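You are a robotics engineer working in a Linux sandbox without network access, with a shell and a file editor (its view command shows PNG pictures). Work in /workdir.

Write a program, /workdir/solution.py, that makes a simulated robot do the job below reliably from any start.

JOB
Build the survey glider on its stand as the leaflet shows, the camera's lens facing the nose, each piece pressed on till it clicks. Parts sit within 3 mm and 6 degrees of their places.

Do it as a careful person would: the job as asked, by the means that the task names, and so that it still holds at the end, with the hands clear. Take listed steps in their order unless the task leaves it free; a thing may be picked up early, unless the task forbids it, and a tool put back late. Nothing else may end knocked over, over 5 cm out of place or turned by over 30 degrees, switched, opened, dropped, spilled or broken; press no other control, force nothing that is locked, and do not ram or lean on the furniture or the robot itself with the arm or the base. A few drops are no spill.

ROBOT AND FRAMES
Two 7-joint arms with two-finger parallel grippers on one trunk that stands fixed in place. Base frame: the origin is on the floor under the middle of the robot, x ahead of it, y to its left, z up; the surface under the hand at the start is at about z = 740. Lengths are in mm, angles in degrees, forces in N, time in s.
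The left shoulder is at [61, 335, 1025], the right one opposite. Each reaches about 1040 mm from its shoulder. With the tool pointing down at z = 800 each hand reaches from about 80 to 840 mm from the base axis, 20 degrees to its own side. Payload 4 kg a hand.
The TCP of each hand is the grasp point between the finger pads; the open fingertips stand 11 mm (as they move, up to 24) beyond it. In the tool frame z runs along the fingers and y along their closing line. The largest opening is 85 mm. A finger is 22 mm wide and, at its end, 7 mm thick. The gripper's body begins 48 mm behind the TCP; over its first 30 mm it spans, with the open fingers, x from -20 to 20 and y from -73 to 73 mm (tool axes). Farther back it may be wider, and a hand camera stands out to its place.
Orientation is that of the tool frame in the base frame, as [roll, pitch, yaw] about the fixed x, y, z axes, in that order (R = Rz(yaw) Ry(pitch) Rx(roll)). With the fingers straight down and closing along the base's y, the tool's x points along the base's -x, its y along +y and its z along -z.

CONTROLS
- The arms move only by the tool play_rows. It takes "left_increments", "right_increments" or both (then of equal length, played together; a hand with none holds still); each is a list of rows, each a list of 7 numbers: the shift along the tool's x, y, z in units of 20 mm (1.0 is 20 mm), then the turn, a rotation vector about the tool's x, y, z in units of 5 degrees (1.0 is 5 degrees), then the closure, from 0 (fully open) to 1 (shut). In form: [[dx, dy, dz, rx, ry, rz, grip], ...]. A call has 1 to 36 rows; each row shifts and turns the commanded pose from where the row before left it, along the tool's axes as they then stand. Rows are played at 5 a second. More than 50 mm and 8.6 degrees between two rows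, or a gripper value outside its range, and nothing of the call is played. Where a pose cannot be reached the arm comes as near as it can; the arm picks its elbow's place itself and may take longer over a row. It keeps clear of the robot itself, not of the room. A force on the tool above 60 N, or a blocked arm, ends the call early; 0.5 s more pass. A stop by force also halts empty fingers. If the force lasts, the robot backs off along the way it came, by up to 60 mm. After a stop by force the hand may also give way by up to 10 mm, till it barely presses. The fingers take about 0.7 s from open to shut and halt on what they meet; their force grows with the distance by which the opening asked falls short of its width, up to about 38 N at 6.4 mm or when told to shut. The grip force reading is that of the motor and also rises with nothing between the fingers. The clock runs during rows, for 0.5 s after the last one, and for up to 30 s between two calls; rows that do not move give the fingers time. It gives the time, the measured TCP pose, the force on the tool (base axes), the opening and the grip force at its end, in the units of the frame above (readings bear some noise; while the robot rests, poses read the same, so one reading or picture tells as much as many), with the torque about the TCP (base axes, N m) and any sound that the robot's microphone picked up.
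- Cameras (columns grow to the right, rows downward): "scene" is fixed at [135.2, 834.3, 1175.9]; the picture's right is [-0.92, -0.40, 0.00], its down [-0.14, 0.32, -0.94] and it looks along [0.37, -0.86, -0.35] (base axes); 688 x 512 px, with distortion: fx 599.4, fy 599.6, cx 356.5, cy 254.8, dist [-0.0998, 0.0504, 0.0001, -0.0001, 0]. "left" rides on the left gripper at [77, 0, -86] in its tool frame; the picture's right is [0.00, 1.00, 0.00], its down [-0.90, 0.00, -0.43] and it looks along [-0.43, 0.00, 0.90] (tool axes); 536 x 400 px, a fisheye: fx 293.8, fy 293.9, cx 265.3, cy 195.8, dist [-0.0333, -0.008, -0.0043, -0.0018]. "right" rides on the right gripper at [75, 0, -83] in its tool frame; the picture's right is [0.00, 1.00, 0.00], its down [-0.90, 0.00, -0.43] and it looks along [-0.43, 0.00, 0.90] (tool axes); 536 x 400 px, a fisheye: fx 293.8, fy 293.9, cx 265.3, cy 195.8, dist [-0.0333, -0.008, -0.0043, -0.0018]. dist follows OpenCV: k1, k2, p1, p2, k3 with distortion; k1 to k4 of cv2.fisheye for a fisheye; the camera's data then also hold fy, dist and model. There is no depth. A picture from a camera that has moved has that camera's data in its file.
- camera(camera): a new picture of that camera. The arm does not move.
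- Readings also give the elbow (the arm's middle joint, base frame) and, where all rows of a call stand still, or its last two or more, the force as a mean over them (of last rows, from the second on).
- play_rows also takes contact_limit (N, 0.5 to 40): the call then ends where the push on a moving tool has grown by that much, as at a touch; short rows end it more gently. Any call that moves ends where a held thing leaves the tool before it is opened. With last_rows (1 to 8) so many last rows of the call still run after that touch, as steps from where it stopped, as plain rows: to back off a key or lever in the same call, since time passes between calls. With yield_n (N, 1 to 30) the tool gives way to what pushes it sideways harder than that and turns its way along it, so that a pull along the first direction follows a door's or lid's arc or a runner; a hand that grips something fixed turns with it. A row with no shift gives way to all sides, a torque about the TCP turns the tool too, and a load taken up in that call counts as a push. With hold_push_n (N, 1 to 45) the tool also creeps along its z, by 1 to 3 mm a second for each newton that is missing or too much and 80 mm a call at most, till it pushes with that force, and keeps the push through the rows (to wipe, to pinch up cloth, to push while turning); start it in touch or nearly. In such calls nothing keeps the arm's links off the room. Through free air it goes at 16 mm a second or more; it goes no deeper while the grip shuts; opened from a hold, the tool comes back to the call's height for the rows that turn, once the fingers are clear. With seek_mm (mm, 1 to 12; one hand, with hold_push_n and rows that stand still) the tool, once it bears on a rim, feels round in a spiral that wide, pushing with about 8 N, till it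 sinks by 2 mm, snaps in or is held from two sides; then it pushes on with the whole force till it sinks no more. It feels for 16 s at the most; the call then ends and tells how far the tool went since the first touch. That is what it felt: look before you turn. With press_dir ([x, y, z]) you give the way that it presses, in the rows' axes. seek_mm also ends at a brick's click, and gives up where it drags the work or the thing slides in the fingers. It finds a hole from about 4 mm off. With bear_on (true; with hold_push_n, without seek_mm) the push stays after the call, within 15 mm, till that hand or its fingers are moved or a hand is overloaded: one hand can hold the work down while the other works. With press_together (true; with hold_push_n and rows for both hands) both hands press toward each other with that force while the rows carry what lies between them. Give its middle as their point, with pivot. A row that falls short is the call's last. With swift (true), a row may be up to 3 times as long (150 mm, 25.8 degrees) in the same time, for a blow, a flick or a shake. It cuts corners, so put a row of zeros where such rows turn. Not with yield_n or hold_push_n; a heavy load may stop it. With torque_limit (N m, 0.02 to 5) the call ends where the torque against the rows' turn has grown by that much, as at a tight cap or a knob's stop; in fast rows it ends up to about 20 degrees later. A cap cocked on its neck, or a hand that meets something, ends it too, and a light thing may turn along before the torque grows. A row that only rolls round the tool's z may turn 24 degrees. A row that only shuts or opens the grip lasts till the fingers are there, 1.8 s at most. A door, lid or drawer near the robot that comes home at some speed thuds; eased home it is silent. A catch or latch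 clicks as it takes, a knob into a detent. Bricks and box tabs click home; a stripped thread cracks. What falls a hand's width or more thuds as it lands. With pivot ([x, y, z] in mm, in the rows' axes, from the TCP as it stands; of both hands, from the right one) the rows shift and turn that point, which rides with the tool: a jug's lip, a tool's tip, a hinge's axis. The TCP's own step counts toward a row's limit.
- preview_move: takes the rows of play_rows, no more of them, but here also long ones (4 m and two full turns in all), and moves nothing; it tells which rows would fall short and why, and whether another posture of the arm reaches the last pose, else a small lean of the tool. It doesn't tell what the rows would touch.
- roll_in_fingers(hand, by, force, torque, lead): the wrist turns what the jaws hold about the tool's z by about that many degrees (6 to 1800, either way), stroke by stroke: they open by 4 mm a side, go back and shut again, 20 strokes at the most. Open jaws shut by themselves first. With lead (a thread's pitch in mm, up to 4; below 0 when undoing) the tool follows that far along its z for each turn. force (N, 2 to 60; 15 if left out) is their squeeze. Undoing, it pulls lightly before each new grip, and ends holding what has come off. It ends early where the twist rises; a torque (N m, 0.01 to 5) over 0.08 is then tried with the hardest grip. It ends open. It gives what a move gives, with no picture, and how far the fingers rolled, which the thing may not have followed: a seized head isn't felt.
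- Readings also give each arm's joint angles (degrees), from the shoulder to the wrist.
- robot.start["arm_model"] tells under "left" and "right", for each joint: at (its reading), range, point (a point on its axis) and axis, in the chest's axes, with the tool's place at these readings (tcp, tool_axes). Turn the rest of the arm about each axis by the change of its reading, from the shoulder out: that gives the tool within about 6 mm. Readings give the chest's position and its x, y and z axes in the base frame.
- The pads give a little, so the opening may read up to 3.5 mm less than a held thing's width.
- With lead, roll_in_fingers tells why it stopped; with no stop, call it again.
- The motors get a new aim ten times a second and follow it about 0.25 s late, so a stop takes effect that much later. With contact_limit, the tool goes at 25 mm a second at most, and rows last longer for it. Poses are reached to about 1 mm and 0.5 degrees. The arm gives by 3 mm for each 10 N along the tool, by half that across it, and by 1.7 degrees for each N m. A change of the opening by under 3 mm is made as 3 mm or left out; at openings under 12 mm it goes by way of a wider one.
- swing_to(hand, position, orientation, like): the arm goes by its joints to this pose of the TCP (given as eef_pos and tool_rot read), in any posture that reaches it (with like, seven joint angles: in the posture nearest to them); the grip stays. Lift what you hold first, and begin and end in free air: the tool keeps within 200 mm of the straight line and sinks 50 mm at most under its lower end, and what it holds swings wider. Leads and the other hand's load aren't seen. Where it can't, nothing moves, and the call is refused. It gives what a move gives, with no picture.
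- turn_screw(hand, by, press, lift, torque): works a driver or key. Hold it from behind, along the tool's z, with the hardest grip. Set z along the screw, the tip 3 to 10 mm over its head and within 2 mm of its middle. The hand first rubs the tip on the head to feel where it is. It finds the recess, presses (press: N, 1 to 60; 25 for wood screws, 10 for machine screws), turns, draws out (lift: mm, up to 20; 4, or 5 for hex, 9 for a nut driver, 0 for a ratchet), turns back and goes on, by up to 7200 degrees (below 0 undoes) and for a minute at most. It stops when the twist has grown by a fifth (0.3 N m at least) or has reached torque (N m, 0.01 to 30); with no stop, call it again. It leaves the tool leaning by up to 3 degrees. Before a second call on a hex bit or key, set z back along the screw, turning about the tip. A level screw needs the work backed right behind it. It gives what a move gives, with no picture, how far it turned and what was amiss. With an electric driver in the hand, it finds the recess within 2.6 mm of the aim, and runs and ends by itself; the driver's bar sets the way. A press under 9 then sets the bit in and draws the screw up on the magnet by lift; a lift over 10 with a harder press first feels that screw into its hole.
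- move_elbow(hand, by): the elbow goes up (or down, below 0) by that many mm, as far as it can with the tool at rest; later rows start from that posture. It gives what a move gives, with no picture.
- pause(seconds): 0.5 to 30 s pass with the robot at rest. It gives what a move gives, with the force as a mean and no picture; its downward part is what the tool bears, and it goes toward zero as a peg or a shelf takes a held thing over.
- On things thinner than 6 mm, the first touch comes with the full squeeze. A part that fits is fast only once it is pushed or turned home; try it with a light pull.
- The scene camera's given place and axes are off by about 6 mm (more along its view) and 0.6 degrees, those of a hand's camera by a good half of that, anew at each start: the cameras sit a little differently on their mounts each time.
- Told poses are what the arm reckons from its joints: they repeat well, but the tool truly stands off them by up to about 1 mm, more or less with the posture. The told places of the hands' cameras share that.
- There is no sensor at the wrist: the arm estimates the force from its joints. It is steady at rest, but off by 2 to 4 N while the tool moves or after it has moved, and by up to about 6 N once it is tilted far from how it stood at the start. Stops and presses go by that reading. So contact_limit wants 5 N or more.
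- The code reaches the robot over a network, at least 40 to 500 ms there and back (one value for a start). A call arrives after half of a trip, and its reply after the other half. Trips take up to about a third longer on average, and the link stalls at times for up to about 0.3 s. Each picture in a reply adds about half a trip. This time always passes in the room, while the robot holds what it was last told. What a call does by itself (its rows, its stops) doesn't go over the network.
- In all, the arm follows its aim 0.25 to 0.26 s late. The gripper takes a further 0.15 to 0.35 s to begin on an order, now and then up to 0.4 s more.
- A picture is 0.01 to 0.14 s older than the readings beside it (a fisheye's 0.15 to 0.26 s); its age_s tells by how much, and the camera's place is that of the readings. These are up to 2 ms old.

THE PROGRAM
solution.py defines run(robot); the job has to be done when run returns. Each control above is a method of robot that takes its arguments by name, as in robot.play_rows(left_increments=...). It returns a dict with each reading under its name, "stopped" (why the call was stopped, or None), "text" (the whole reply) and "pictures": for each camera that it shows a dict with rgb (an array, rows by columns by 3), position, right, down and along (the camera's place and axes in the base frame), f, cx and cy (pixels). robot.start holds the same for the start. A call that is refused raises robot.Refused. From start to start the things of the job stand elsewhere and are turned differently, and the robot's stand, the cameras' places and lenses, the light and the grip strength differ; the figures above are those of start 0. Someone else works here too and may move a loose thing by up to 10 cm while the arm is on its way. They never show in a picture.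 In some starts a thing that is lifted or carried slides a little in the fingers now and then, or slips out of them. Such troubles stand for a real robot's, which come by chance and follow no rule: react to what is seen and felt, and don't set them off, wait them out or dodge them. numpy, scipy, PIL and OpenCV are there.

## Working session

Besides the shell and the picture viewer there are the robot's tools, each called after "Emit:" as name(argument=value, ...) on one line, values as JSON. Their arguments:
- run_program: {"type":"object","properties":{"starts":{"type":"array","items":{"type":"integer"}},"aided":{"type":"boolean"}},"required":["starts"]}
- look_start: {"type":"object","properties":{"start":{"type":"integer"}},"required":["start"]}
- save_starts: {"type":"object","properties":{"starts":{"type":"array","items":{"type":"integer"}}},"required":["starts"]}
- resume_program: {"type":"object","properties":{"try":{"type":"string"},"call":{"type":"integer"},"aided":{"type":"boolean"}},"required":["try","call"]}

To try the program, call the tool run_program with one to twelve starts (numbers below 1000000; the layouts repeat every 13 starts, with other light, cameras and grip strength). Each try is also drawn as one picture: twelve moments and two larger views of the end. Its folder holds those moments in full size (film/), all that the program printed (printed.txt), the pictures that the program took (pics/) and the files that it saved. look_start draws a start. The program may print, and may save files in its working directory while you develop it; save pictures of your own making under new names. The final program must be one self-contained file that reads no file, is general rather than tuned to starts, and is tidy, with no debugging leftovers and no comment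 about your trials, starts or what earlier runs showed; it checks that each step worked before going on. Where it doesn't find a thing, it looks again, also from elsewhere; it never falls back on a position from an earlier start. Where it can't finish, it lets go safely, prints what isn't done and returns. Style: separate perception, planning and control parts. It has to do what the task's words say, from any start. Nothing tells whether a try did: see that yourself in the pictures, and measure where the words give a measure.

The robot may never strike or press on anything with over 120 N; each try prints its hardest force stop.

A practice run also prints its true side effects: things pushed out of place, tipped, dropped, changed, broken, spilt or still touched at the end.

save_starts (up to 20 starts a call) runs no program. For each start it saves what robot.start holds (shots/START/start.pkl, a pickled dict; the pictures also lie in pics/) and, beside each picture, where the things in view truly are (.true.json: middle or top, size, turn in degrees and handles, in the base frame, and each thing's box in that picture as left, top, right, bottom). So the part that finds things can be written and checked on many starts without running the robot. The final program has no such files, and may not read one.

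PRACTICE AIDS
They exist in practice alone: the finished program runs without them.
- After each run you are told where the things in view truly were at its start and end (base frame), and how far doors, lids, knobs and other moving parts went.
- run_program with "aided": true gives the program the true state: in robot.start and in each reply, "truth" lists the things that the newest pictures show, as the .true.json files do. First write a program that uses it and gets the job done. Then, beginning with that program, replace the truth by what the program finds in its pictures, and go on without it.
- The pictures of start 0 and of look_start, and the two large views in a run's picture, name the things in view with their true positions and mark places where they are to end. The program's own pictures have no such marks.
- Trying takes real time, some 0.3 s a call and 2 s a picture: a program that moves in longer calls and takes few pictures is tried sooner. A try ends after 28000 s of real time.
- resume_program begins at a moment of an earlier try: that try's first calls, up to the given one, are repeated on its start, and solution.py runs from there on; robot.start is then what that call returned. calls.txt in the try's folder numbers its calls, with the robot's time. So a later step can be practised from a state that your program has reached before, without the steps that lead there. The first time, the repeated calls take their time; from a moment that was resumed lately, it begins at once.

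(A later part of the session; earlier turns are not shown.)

```bash
cd /workdir && cat src/c2_search.py
```

```text
# ======================================================================================================
# Perception: finding things
# ======================================================================================================

LYING_SLACK, STRAY_SLACK = (15, 15, 4, 5, 5, 20), (8, 8, 8, 15, 15, 15)
SURE, LIKELY, POSSIBLE = 0.6, 0.48, 0.37


def calibrate_on_pads(views):
    """Shifts the common mount of one open hand's views till the finger pads stand where the pictures show them."""
    rest = Shape([solid for i, solid in enumerate(fingers(85).solids) if i not in (0, 5)])
    pads = Body(PADS, np.eye(4), (6, 6, 6, 0.01, 0.01, 0.01))
    fit([pads], [view.seen_from(np.eye(4), [(rest, np.eye(4))]) for view in views], reaches=(20, 12, 6, 3, 2))
    for view in views:
        view.mount = shift(-pads.place[:3, 3]) @ view.mount


def calibrate_on_board(board, view_sets):
    """Turns each hand's mount about the pads till all views agree on the board. Gives the board's pose."""
    body = Body(BOARD_WITH_RACK, board, (5, 5, 0.1, 0.01, 0.01, 2))
    fit([body], sum(view_sets, []), reaches=(6, 4, 3),
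        loose=[(views, (0.01, 0.01, 0.01, 0.1, 0.1, 0.1)) for views in view_sets])
    return body.place


def top_view(views, colour, corner, cell, size):
    """A map of the board's plane: for each cell, how much of the views that show it see the colour there (0 to 1)."""
    cells = np.dstack([pixel_grid(size) * cell + corner, np.full(size, BOARD_TOP)])
    total, weight = np.zeros(size), np.full(size, 1e-3)
    for view in views:
        pixels = view.project(cells).astype(np.float32)
        free = view.uncovered([]).astype(np.float32)
        share = cv2.remap(free, pixels, None, cv2.INTER_NEAREST) * unit(view.eye - cells)[..., 2] ** 4
        total, weight = total + share * cv2.remap(view.alike(colour), pixels, None, cv2.INTER_LINEAR), weight + share
    return (total / weight).astype(np.float32)


def best_match(picture, stencil):
    """The highest correlation of a stencil with a picture, and the pixel of the stencil's corner there."""
    _, score, _, at = cv2.minMaxLoc(cv2.matchTemplate(picture, stencil, cv2.TM_CCORR))
    return score, np.array(at)


def find_board(views):
    """The pose of the board, with x pointing away from the robot, or None."""
    corner, cell = np.array([0.0, -800.0]), 5.0
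    green, tried = top_view(views, "board", corner, cell, (320, 220)), []
    for yaw in range(-30, 31, 2):
        points = np.dstack([(pixel_grid((201, 141)) - (70, 100)) * cell, np.zeros((201, 141))])
        inside, near = (over_board(points, turn(Z * yaw), margin) for margin in (-4, 25))
        score, at = best_match(green, (2.0 * inside - near).astype(np.float32))
        tried.append((score, shift((*((at + (70, 100)) * cell + corner), BOARD_TOP)) @ turn(Z * yaw)))
    board = Body(BOARD_WITH_RACK, max(tried, key=lambda entry: entry[0])[1], (30, 30, 0.01, 0.01, 0.01, 10))
    fit([board], views, reaches=(20, 10, 5, 3))
    return board.place if board.support > 0.2 else None


def find_leaflet(views, board):
    """The pose of the leaflet, which leans on its easel behind the board."""
    across, up = np.meshgrid(np.linspace(-1.15, 1.15, 17), np.linspace(-0.15, 1.15, 11))
    points = np.stack([148 * up, 210 * across, 8 + 257 * up], -1).reshape(-1, 3)
    sign = np.where((np.abs(across) < 1) & (up > 0) & (up < 1), 1.0, -1.0).ravel()
    places = [board @ shift((x, y, TABLE_TOP - BOARD_TOP)) @ turn(Z * yaw) for x in range(130, 280, 15)
              for y in range(-210, 211, 20) for yaw in range(-20, 21, 5)]
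    points, scores = np.array([apply(place, points) for place in places]), 0.0
    for view in views:
        paper = (cv2.blur(view.alike("white"), (7, 7)) - 0.35) * view.uncovered([])
        seen = cv2.remap(paper, view.project(points).astype(np.float32), None, cv2.INTER_NEAREST)
        scores = scores + seen @ sign
    leaflet = Body(LEAFLET, places[np.argmax(scores)], (15, 15, 0.01, 0.01, 0.01, 5))
    fit([leaflet], views, reaches=(12, 6, 3))
    return leaflet.place


def beyond_board(points, board, margin=0.0):
    """How far points lie outside the board's outline, once that is widened by a margin; 0 inside."""
    return np.maximum(np.abs(apply(inverse(board), points)[..., :2]) - np.add((150, 390), margin), 0).max(-1)


def over_board(points, board, margin=0.0):
    return beyond_board(points, board, margin) == 0


def disc(size):
    return cv2.getStructuringElement(cv2.MORPH_ELLIPSE, (size, size))


def foot_among(known, part=FOOT):
    return [(part, place) for shape, place in known if shape is STAND.shape]


def over_foot(point, known):
    return any(foot.solids[0].distance(apply(inverse(place), (*point[:2], FOOT_LEVEL - 4))) < 0
               for foot, place in foot_among(known))


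class ColourMap:
    """Where a view shows a colour, with the beam's holes and rings filled in.

    free masks the pixels in which a piece of that colour would show against the known things.
    """

    def __init__(self, view, colour, known):
        self.view, self.colour, self.known = view, colour, known
        self.alike = cv2.morphologyEx(view.alike(colour), cv2.MORPH_CLOSE, disc(15 if colour == "red" else 3))
        merging = [(Shape([solid]), place) for shape, place in known for solid in shape.solids
                   if solid.colour == colour or shape is LEAFLET or colour == "dark" and shape is not RACK]
        self.free = view.uncovered(merging)
        if colour == "dark":
            self.add_foot([entry for entry in merging if entry[0].solids != FOOT.solids], foot_among(known, FOOT_TOP))

    def add_foot(self, over, foot):
        """On the stand's dark foot, where nothing lies over it, takes what is darker still for the colour."""
        bare = self.view.uncovered(over) & ~self.view.uncovered(foot, 0)
        if bare.any():
            light = np.log(cv2.GaussianBlur(self.view.rgb, (0, 0), 0.8).max(-1))
            darker = cv2.morphologyEx(ramp(np.median(light[bare]) - light, 0.2, 0.6), cv2.MORPH_CLOSE, disc(7))
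            self.alike, self.free = np.where(bare, darker, self.alike), self.free | bare

    def level_under(self, pixels, board):
        """The height of what a piece that shows as a patch would lie on: the stand's foot, the board or the table."""
        if over_foot(self.view.ground(pixels.mean(0), FOOT_LEVEL + 8), self.known):
            return FOOT_LEVEL
        return BOARD_TOP if over_board(self.view.ground(pixels.mean(0), BOARD_TOP + 8), board) else TABLE_TOP

    def around(self, pixels, reach):
        """The map from -0.5 to 0.5, and 0 where it can't tell. Out of reach of a patch the colour counts little."""
        off_patch = np.ones(self.free.shape, np.uint8)
        off_patch[pixels[:, 1], pixels[:, 0]] = 0
        near = cv2.distanceTransform(off_patch, cv2.DIST_L2, 3) < reach
        return np.minimum(self.alike - 0.5, np.where(near, 0.5, 0.1).astype(np.float32)) * self.free

    def patches(self, board):
        """Each patch of the colour on or near the board, as (how unclear it is, pixels)."""
        view, whole = self.view, self.view.uncovered([], 5)
        mask = cv2.morphologyEx(((self.alike > 0.5) & self.free).astype(np.uint8), cv2.MORPH_OPEN, np.ones((3, 3)))
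        _, labels, stats, _ = cv2.connectedComponentsWithStats(mask)
        for label in np.nonzero(stats[1:, cv2.CC_STAT_AREA] >= 40)[0] + 1:
            pixels = np.argwhere(labels == label)[:, ::-1]
            points = view.ground(pixels, BOARD_TOP + 8)
            pixels = pixels[over_board(points, board @ shift(X * 60), 160) & (unit(view.eye - points)[:, 2] > 0.6)]
            if len(pixels) >= 40:
                spot, cut = view.ground(pixels.mean(0), BOARD_TOP), not whole[pixels[:, 1], pixels[:, 0]].all()
                yield np.linalg.norm(spot - view.eye) + 200 * cut + 200 * (not over_board(spot, board)), pixels


def stencil_of(view, shape, place, zoom):
    """A picture of a shape, positive on it and negative just around it; also the pixel of that picture's corner."""
    polygons = [view.patch(solid, place) * zoom for solid in shape.solids]
    corner = np.floor(np.vstack(polygons).min(0)) - 3
    size = (np.ceil(np.vstack(polygons).max(0)) + 4 - corner).astype(int)
    covered = np.zeros(size[::-1], np.uint8)
    for polygon in polygons:
        cv2.fillConvexPoly(covered, ((polygon - corner) * 8).round().astype(np.int32), 1, shift=3)
    rim = cv2.dilate(covered, np.ones((5, 5), np.uint8)) - covered
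    return (covered - 0.7 * rim).astype(np.float32), corner


def lying_guesses(kind, pixels, source, board):
    """Poses in which a piece that rests on something level would cover a patch of a colour map; best first."""
    view, level = source.view, source.level_under(pixels, board)
    spot = view.ground(pixels.mean(0), level + 8)
    size = view.size_of(kind.shape, spot)
    if not 0.08 * size ** 2 < len(pixels) < 14 * size ** 2:
        return []
    zoom = min(1.0, 30 / size)
    low, high = (pixels.min(0) - 2 * size - 12) * zoom, (pixels.max(0) + 2 * size + 12) * zoom
    picture = cv2.warpAffine(cv2.GaussianBlur(source.around(pixels, size / 2), (0, 0), 0.4 / zoom),
                             np.column_stack([zoom * np.eye(2), -low]), tuple(np.ceil(high - low).astype(int)))
    found = []
    for rank, up in enumerate(kind.ups):
        tried = []
        for yaw in np.linspace(0, 360, 4 * int(np.clip(kind.shape.radius / 5, 6, 18)), endpoint=False):
            place = shift((*spot[:2], level)) @ turn(Z * yaw) @ kind.resting(up)
            stencil, corner = stencil_of(view, kind.shape, place, zoom)
            if (np.array(stencil.shape) <= picture.shape).all():
                score, at = best_match(picture, stencil)
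                middle = apply(place, kind.shape.centre)
                moved = view.ground(view.project(middle) + (at + low - corner) / zoom, middle[2])
                tried.append((2 * score / np.abs(stencil).sum(), shift(moved - middle) @ place))
        found += [(score - 0.03 * (rank > 0), place) for score, place in distinct(kind, tried, 2 if rank else 4, 0.3)]
    found.sort(key=lambda entry: -entry[0])
    return [place for score, place in found if score > found[0][0] - 0.15]


def carve(points, maps, known):
    """How far (-2 to 1) some colour maps agree that points lie in a piece of their colour; 0 where none can tell."""
    grid, total, weight = points.reshape(-1, *points.shape[-2:]), 0.0, 1.0
    for each in maps:
        pixels, sight = each.view.project(grid).astype(np.float32), (grid - each.view.eye).reshape(-1, 3)
        free, alike = (cv2.remap(picture.astype(np.float32), pixels, None, cv2.INTER_LINEAR).ravel()
                       for picture in (each.free, each.alike))
        free *= first_hit(each.view.eye, unit(sight), known) > np.linalg.norm(sight, axis=1)
        total, weight = total + free * (3 * ramp(alike, 0.15, 0.6) - 2), weight + free
    return np.where(points[..., 2] < TABLE_TOP, -2.0, (total / weight).reshape(points.shape[:-1]))


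def stray_guesses(kind, pixels, source, maps, known):
    """Poses, at any height and tilt, in which a piece would be on a patch of one colour map and on its colour in all.

    A hundred random poses are each improved by trial and error; the best of them come first.
    """
    sweep = np.array([source.view.ground(pixels[::len(pixels) // 40], height) for height in range(744, 890, 3)])
    agreed = carve(sweep, maps, known) > 0.55
    if agreed.any(0).mean() < 0.4 or len(pixels) > 8 * source.view.size_of(kind.shape, sweep.mean((0, 1))) ** 2:
        return []
    cloud, reach, cell = sweep[agreed], 1.3 * kind.shape.radius, np.clip(kind.shape.radius / 16, 2, 4)
    low = np.maximum(np.percentile(cloud, 10, axis=0) - reach, (-np.inf, -np.inf, TABLE_TOP - 8))
    high = np.minimum(np.percentile(cloud, 90, axis=0) + reach, (np.inf, np.inf, 900))
    room = carve(np.stack(np.meshgrid(*map(np.arange, low, high, [cell] * 3), indexing="ij"), -1), maps, known)
    random = np.random.default_rng(0)
    points = kind.core - kind.shape.centre
    levers = [np.linalg.norm(cross(points, axis), axis=1).max() for axis in (X, Y, Z)]
    turns = Rotation.random(12000, random)
    middles = random.choice(cloud, len(turns)) - turns.apply(random.choice(points, len(turns)))
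    for spread in (12, 8, 6, 5, 4, 3, 2, 1.5, 1, 0):
        cells = (turns.as_matrix() @ points.T + (middles - low)[..., None]).swapaxes(0, 1) / cell
        scores = map_coordinates(gaussian_filter(room, spread / 3 / cell), cells, order=1, cval=-2).mean(1)
        best = scores.reshape(100, -1).argmax(1) + np.arange(0, len(scores), len(scores) // 100)
        found = [(scores[i], pose(turns[i].as_matrix(), middles[i]) @ shift(-kind.shape.centre)) for i in best]
        noise = random.normal(0, spread, (4000, 6)) * random.random((4000, 1))
        turns = turns[best.repeat(40)] * Rotation.from_rotvec(noise[:, :3] / levers)
        middles = middles[best.repeat(40)] + noise[:, 3:]
    return [place for _, place in distinct(kind, found, 6, max(0.1, scores.max() - 0.15))]


def distinct(kind, scored, count, least):
    """The best few of some (score, pose) that score more than least, leaving out near repeats."""
    kept = []
    for score, place in sorted(scored, key=lambda entry: -entry[0]):
        if score > least and len(kept) < count and not any(similar(kind, place, p) for _, p in kept):
            kept.append((score, place))
    return kept


def similar(kind, a, b):
    """Whether two poses of a piece differ so little that a fit would lead from one to the other."""
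    return any(distance < 10 and twist < 35
               for distance, twist in (apart(a @ twin, b, kind.shape.centre) for twin in kind.twins))


def best_views(views, shape, place, count=4):
    """Those of the views that show a placed shape, nearest first."""
    middle = apply(place, shape.centre)
    showing = [view for view in views if view.shows(view.project(middle), 12)]
    return sorted(showing, key=lambda view: np.linalg.norm(middle - view.eye))[:count]


def refine(kind, place, views, blockers, slack=LYING_SLACK):
    """The fitted body of a piece that lies near a pose."""
    body = Body(kind.shape, place, slack)
    views = best_views(views, kind.shape, place)
    if views:
        fit([body], views, blockers, reaches=(8, 4, 3, 2))
    return body


def credit(kind, body):
    """The evidence for a fitted piece, with a bonus if it lies the usual way up."""
    usual = min(angle(body.place[2, :3] @ twin[:3, :3], kind.ups[0]) for twin in kind.twins) < 45
    return body.evidence + 0.03 * body.seen * usual


def remeasure(kind, place, views, blockers):
    """Like refine, but also tries the poses that a fit can't reach: slid along the piece, or turned to look alike."""
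    best = refine(kind, place, views, blockers)
    lengthwise = np.eye(3)[np.ptp(kind.shape.corners, axis=0).argmax()]
    for slide in (10, -10):
        if best.support < 0.7:
            rival = refine(kind, best.place @ shift(slide * lengthwise), views, blockers)
            best = rival if rival.evidence > best.evidence + 3 else best
    rivals = [refine(kind, best.place @ mix_up, views, blockers) for mix_up in kind.mix_ups]
    return max([best, *rivals], key=lambda body: credit(kind, body) + 3 * (body is best))


def belief(kind, body, known, board):
    """How far a find can be trusted: its support, less if little of it shows or if it lies off the board.

    Allows for the faint outline of black on the stand's foot.
    """
    middle = apply(body.place, body.pivot)
    faint = kind.colour == "dark" and over_foot(middle, known)
    return body.support - 10 / (body.seen + 40) - 0.1 * (not over_board(middle, board)) + 0.12 * faint


def is_plausible(kind, body, maps, known, board):
    """Whether a fitted piece neither floats nor is sunk in the ground, the foot or the rack, and is on its colour.

    A pin may stand in the rack. If a long stretch of the outline fits well, less of the colour has to show.
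    """
    rack = [] if kind in PINS and abs(body.place[2, 2]) > 0.9 else [(RACK, board)]
    to_ground, to_foot, to_rack, to_any = (gap(kind.shape, body.place, things)
                                           for things in ([(GROUND, board)], foot_among(known), rack, known))
    if to_ground < -7 or to_foot < -3.5 or to_rack < -5 or min(to_ground, to_any) > 7:
        return False
    agreed = carve(apply(body.place, kind.core)[None], maps, known)
    return agreed.mean() > 0.1 or body.support > 0.68 and body.seen > 110 and (agreed > 0.2).mean() > 0.3


def explain(pixels, source, maps, known, board):
    """The (kind, body) that fits a patch best: lying on the ground or else, given enough views, anywhere. Or None."""
    def best_fits(guesses, slack, count, least):
        fits = [(kind, refine(kind, place, views, known, slack)) for kind in kinds for place in guesses(kind)]
        fits = ((kind, remeasure(kind, body.place, views, known))
                for kind, body in sorted(fits, key=lambda entry: -credit(*entry))[:count + 2] if body.support > least)
        return list(itertools.islice((f for f in fits if is_plausible(*f, maps, known, board)), count))

    views, kinds = [each.view for each in maps], [kind for kind in KINDS if kind.colour == source.colour]
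    found = best_fits(lambda kind: lying_guesses(kind, pixels, source, board), LYING_SLACK, 1, 0.3)
    if len(views) > 3 and kinds != [STAND] and not any(body.support > 0.66 for _, body in found):
        spot = source.view.ground(pixels.mean(0), BOARD_TOP)
        near = heapq.nsmallest(6, maps, key=lambda each: np.linalg.norm(each.view.eye - spot))
        found += best_fits(lambda kind: stray_guesses(kind, pixels, source, near, known), STRAY_SLACK, 3, 0.45)
    return max(found, key=lambda entry: credit(*entry), default=None)


def discover(wanted, views, known, board):
    """Finds pieces of one colour beside the known (shape, pose); wanted lists a kind for each piece.

    Gives (belief, kind, pose): first the sure finds, then the best of the possible ones that don't overlap these.
    """
    wanted, known, finds, doubtful, tried_spots = list(wanted), list(known), [], [], []
    maps = [ColourMap(view, wanted[0].colour, known) for view in views]
    patches = [(*patch, source) for source in maps for patch in source.patches(board)]
    for _, pixels, source in sorted(patches, key=lambda patch: patch[0]):
        while wanted and len(pixels := pixels[source.free[pixels[:, 1], pixels[:, 0]]]) >= 40:
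            spot = source.view.ground(pixels.mean(0), BOARD_TOP + 8)
            if sum(np.linalg.norm(spot - tried_spot) < 15 for tried_spot in tried_spots) >= 2:
                break
            tried_spots.append(spot)
            kind, body = explain(pixels, source, maps, known, board) or (None, None)
            if kind not in wanted:
                break
            if (trust := belief(kind, body, known, board)) < SURE:
                doubtful.append((trust, kind, body.place))
                break
            finds.append((trust, kind, body.place))
            wanted.remove(kind)
            known.append((kind.shape, body.place))
            for each in maps:
                each.free &= each.view.uncovered(known[-1:])
    for trust, kind, place in sorted(doubtful, key=lambda entry: -entry[0]):
        if trust > POSSIBLE and kind in wanted and gap(kind.shape, place, [(k.shape, p) for _, k, p in finds]) > -3:
            finds.append((trust, kind, place))
            wanted.remove(kind)
    return finds
```

```bash
cd /workdir && cp dev/backups/solution_final_0710.py solution.py && for s in 66 67 68 69 70 73; do cmp solution.py runs/035_start$s/solution.py && echo "same as run 035 start $s"; done; python3 -c "compile(open('solution.py').read(),'solution.py','exec'); print('compiles')"; grep -n -E "DEV HOOKS|_STATE|pickle|[^_a-z]open\(" solution.py; wc -l solution.py; for d in runs/034_* runs/035_*; do echo "$d: $(grep -v ': done' $d/printed.txt | tr '\n' '|')"; done
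```

```text
same as run 035 start 66
same as run 035 start 67
same as run 035 start 68
same as run 035 start 69
same as run 035 start 70
same as run 035 start 73
compiles
2602 solution.py
runs/034_start59: short pin in hole 1: the piece has slipped out of the fingers|The glider is built.|
runs/034_start60: short pin in hole 6: the piece has slipped out of the fingers|Stopping: the short pin is nowhere to be seen.|Not done: short pin in hole 6, green-tipped wing, red-tipped wing, wing clamp, tailplane, fin, canopy, camera pod.|
runs/034_start62: long pin in hole 9: the long pin is no longer where it was seen|short pin in hole 6: the short pin is no longer where it was seen|The glider is built.|
runs/034_start63: The glider is built.|
runs/034_start64: green-tipped wing: the green-tipped wing is no longer where it was seen|The glider is built.|
runs/034_start65: green-tipped wing: the piece has slipped out of the fingers|The glider is built.|
runs/035_start66: The glider is built.|
runs/035_start67: green-tipped wing: the piece has slipped out of the fingers|tailplane: the tailplane is no longer where it was seen|tailplane: the fingers can't get at the tailplane|Stopping: the tailplane is nowhere to be seen.|Not done: tailplane, fin, canopy, camera pod.|
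runs/035_start68: short pin in hole 1: the fingers did not get hold of the short pin|The glider is built.|
runs/035_start69: The glider is built.|
runs/035_start70: short pin in hole 1: the fingers did not get hold of the short pin|The glider is built.|
runs/035_start73: The glider is built.|
```

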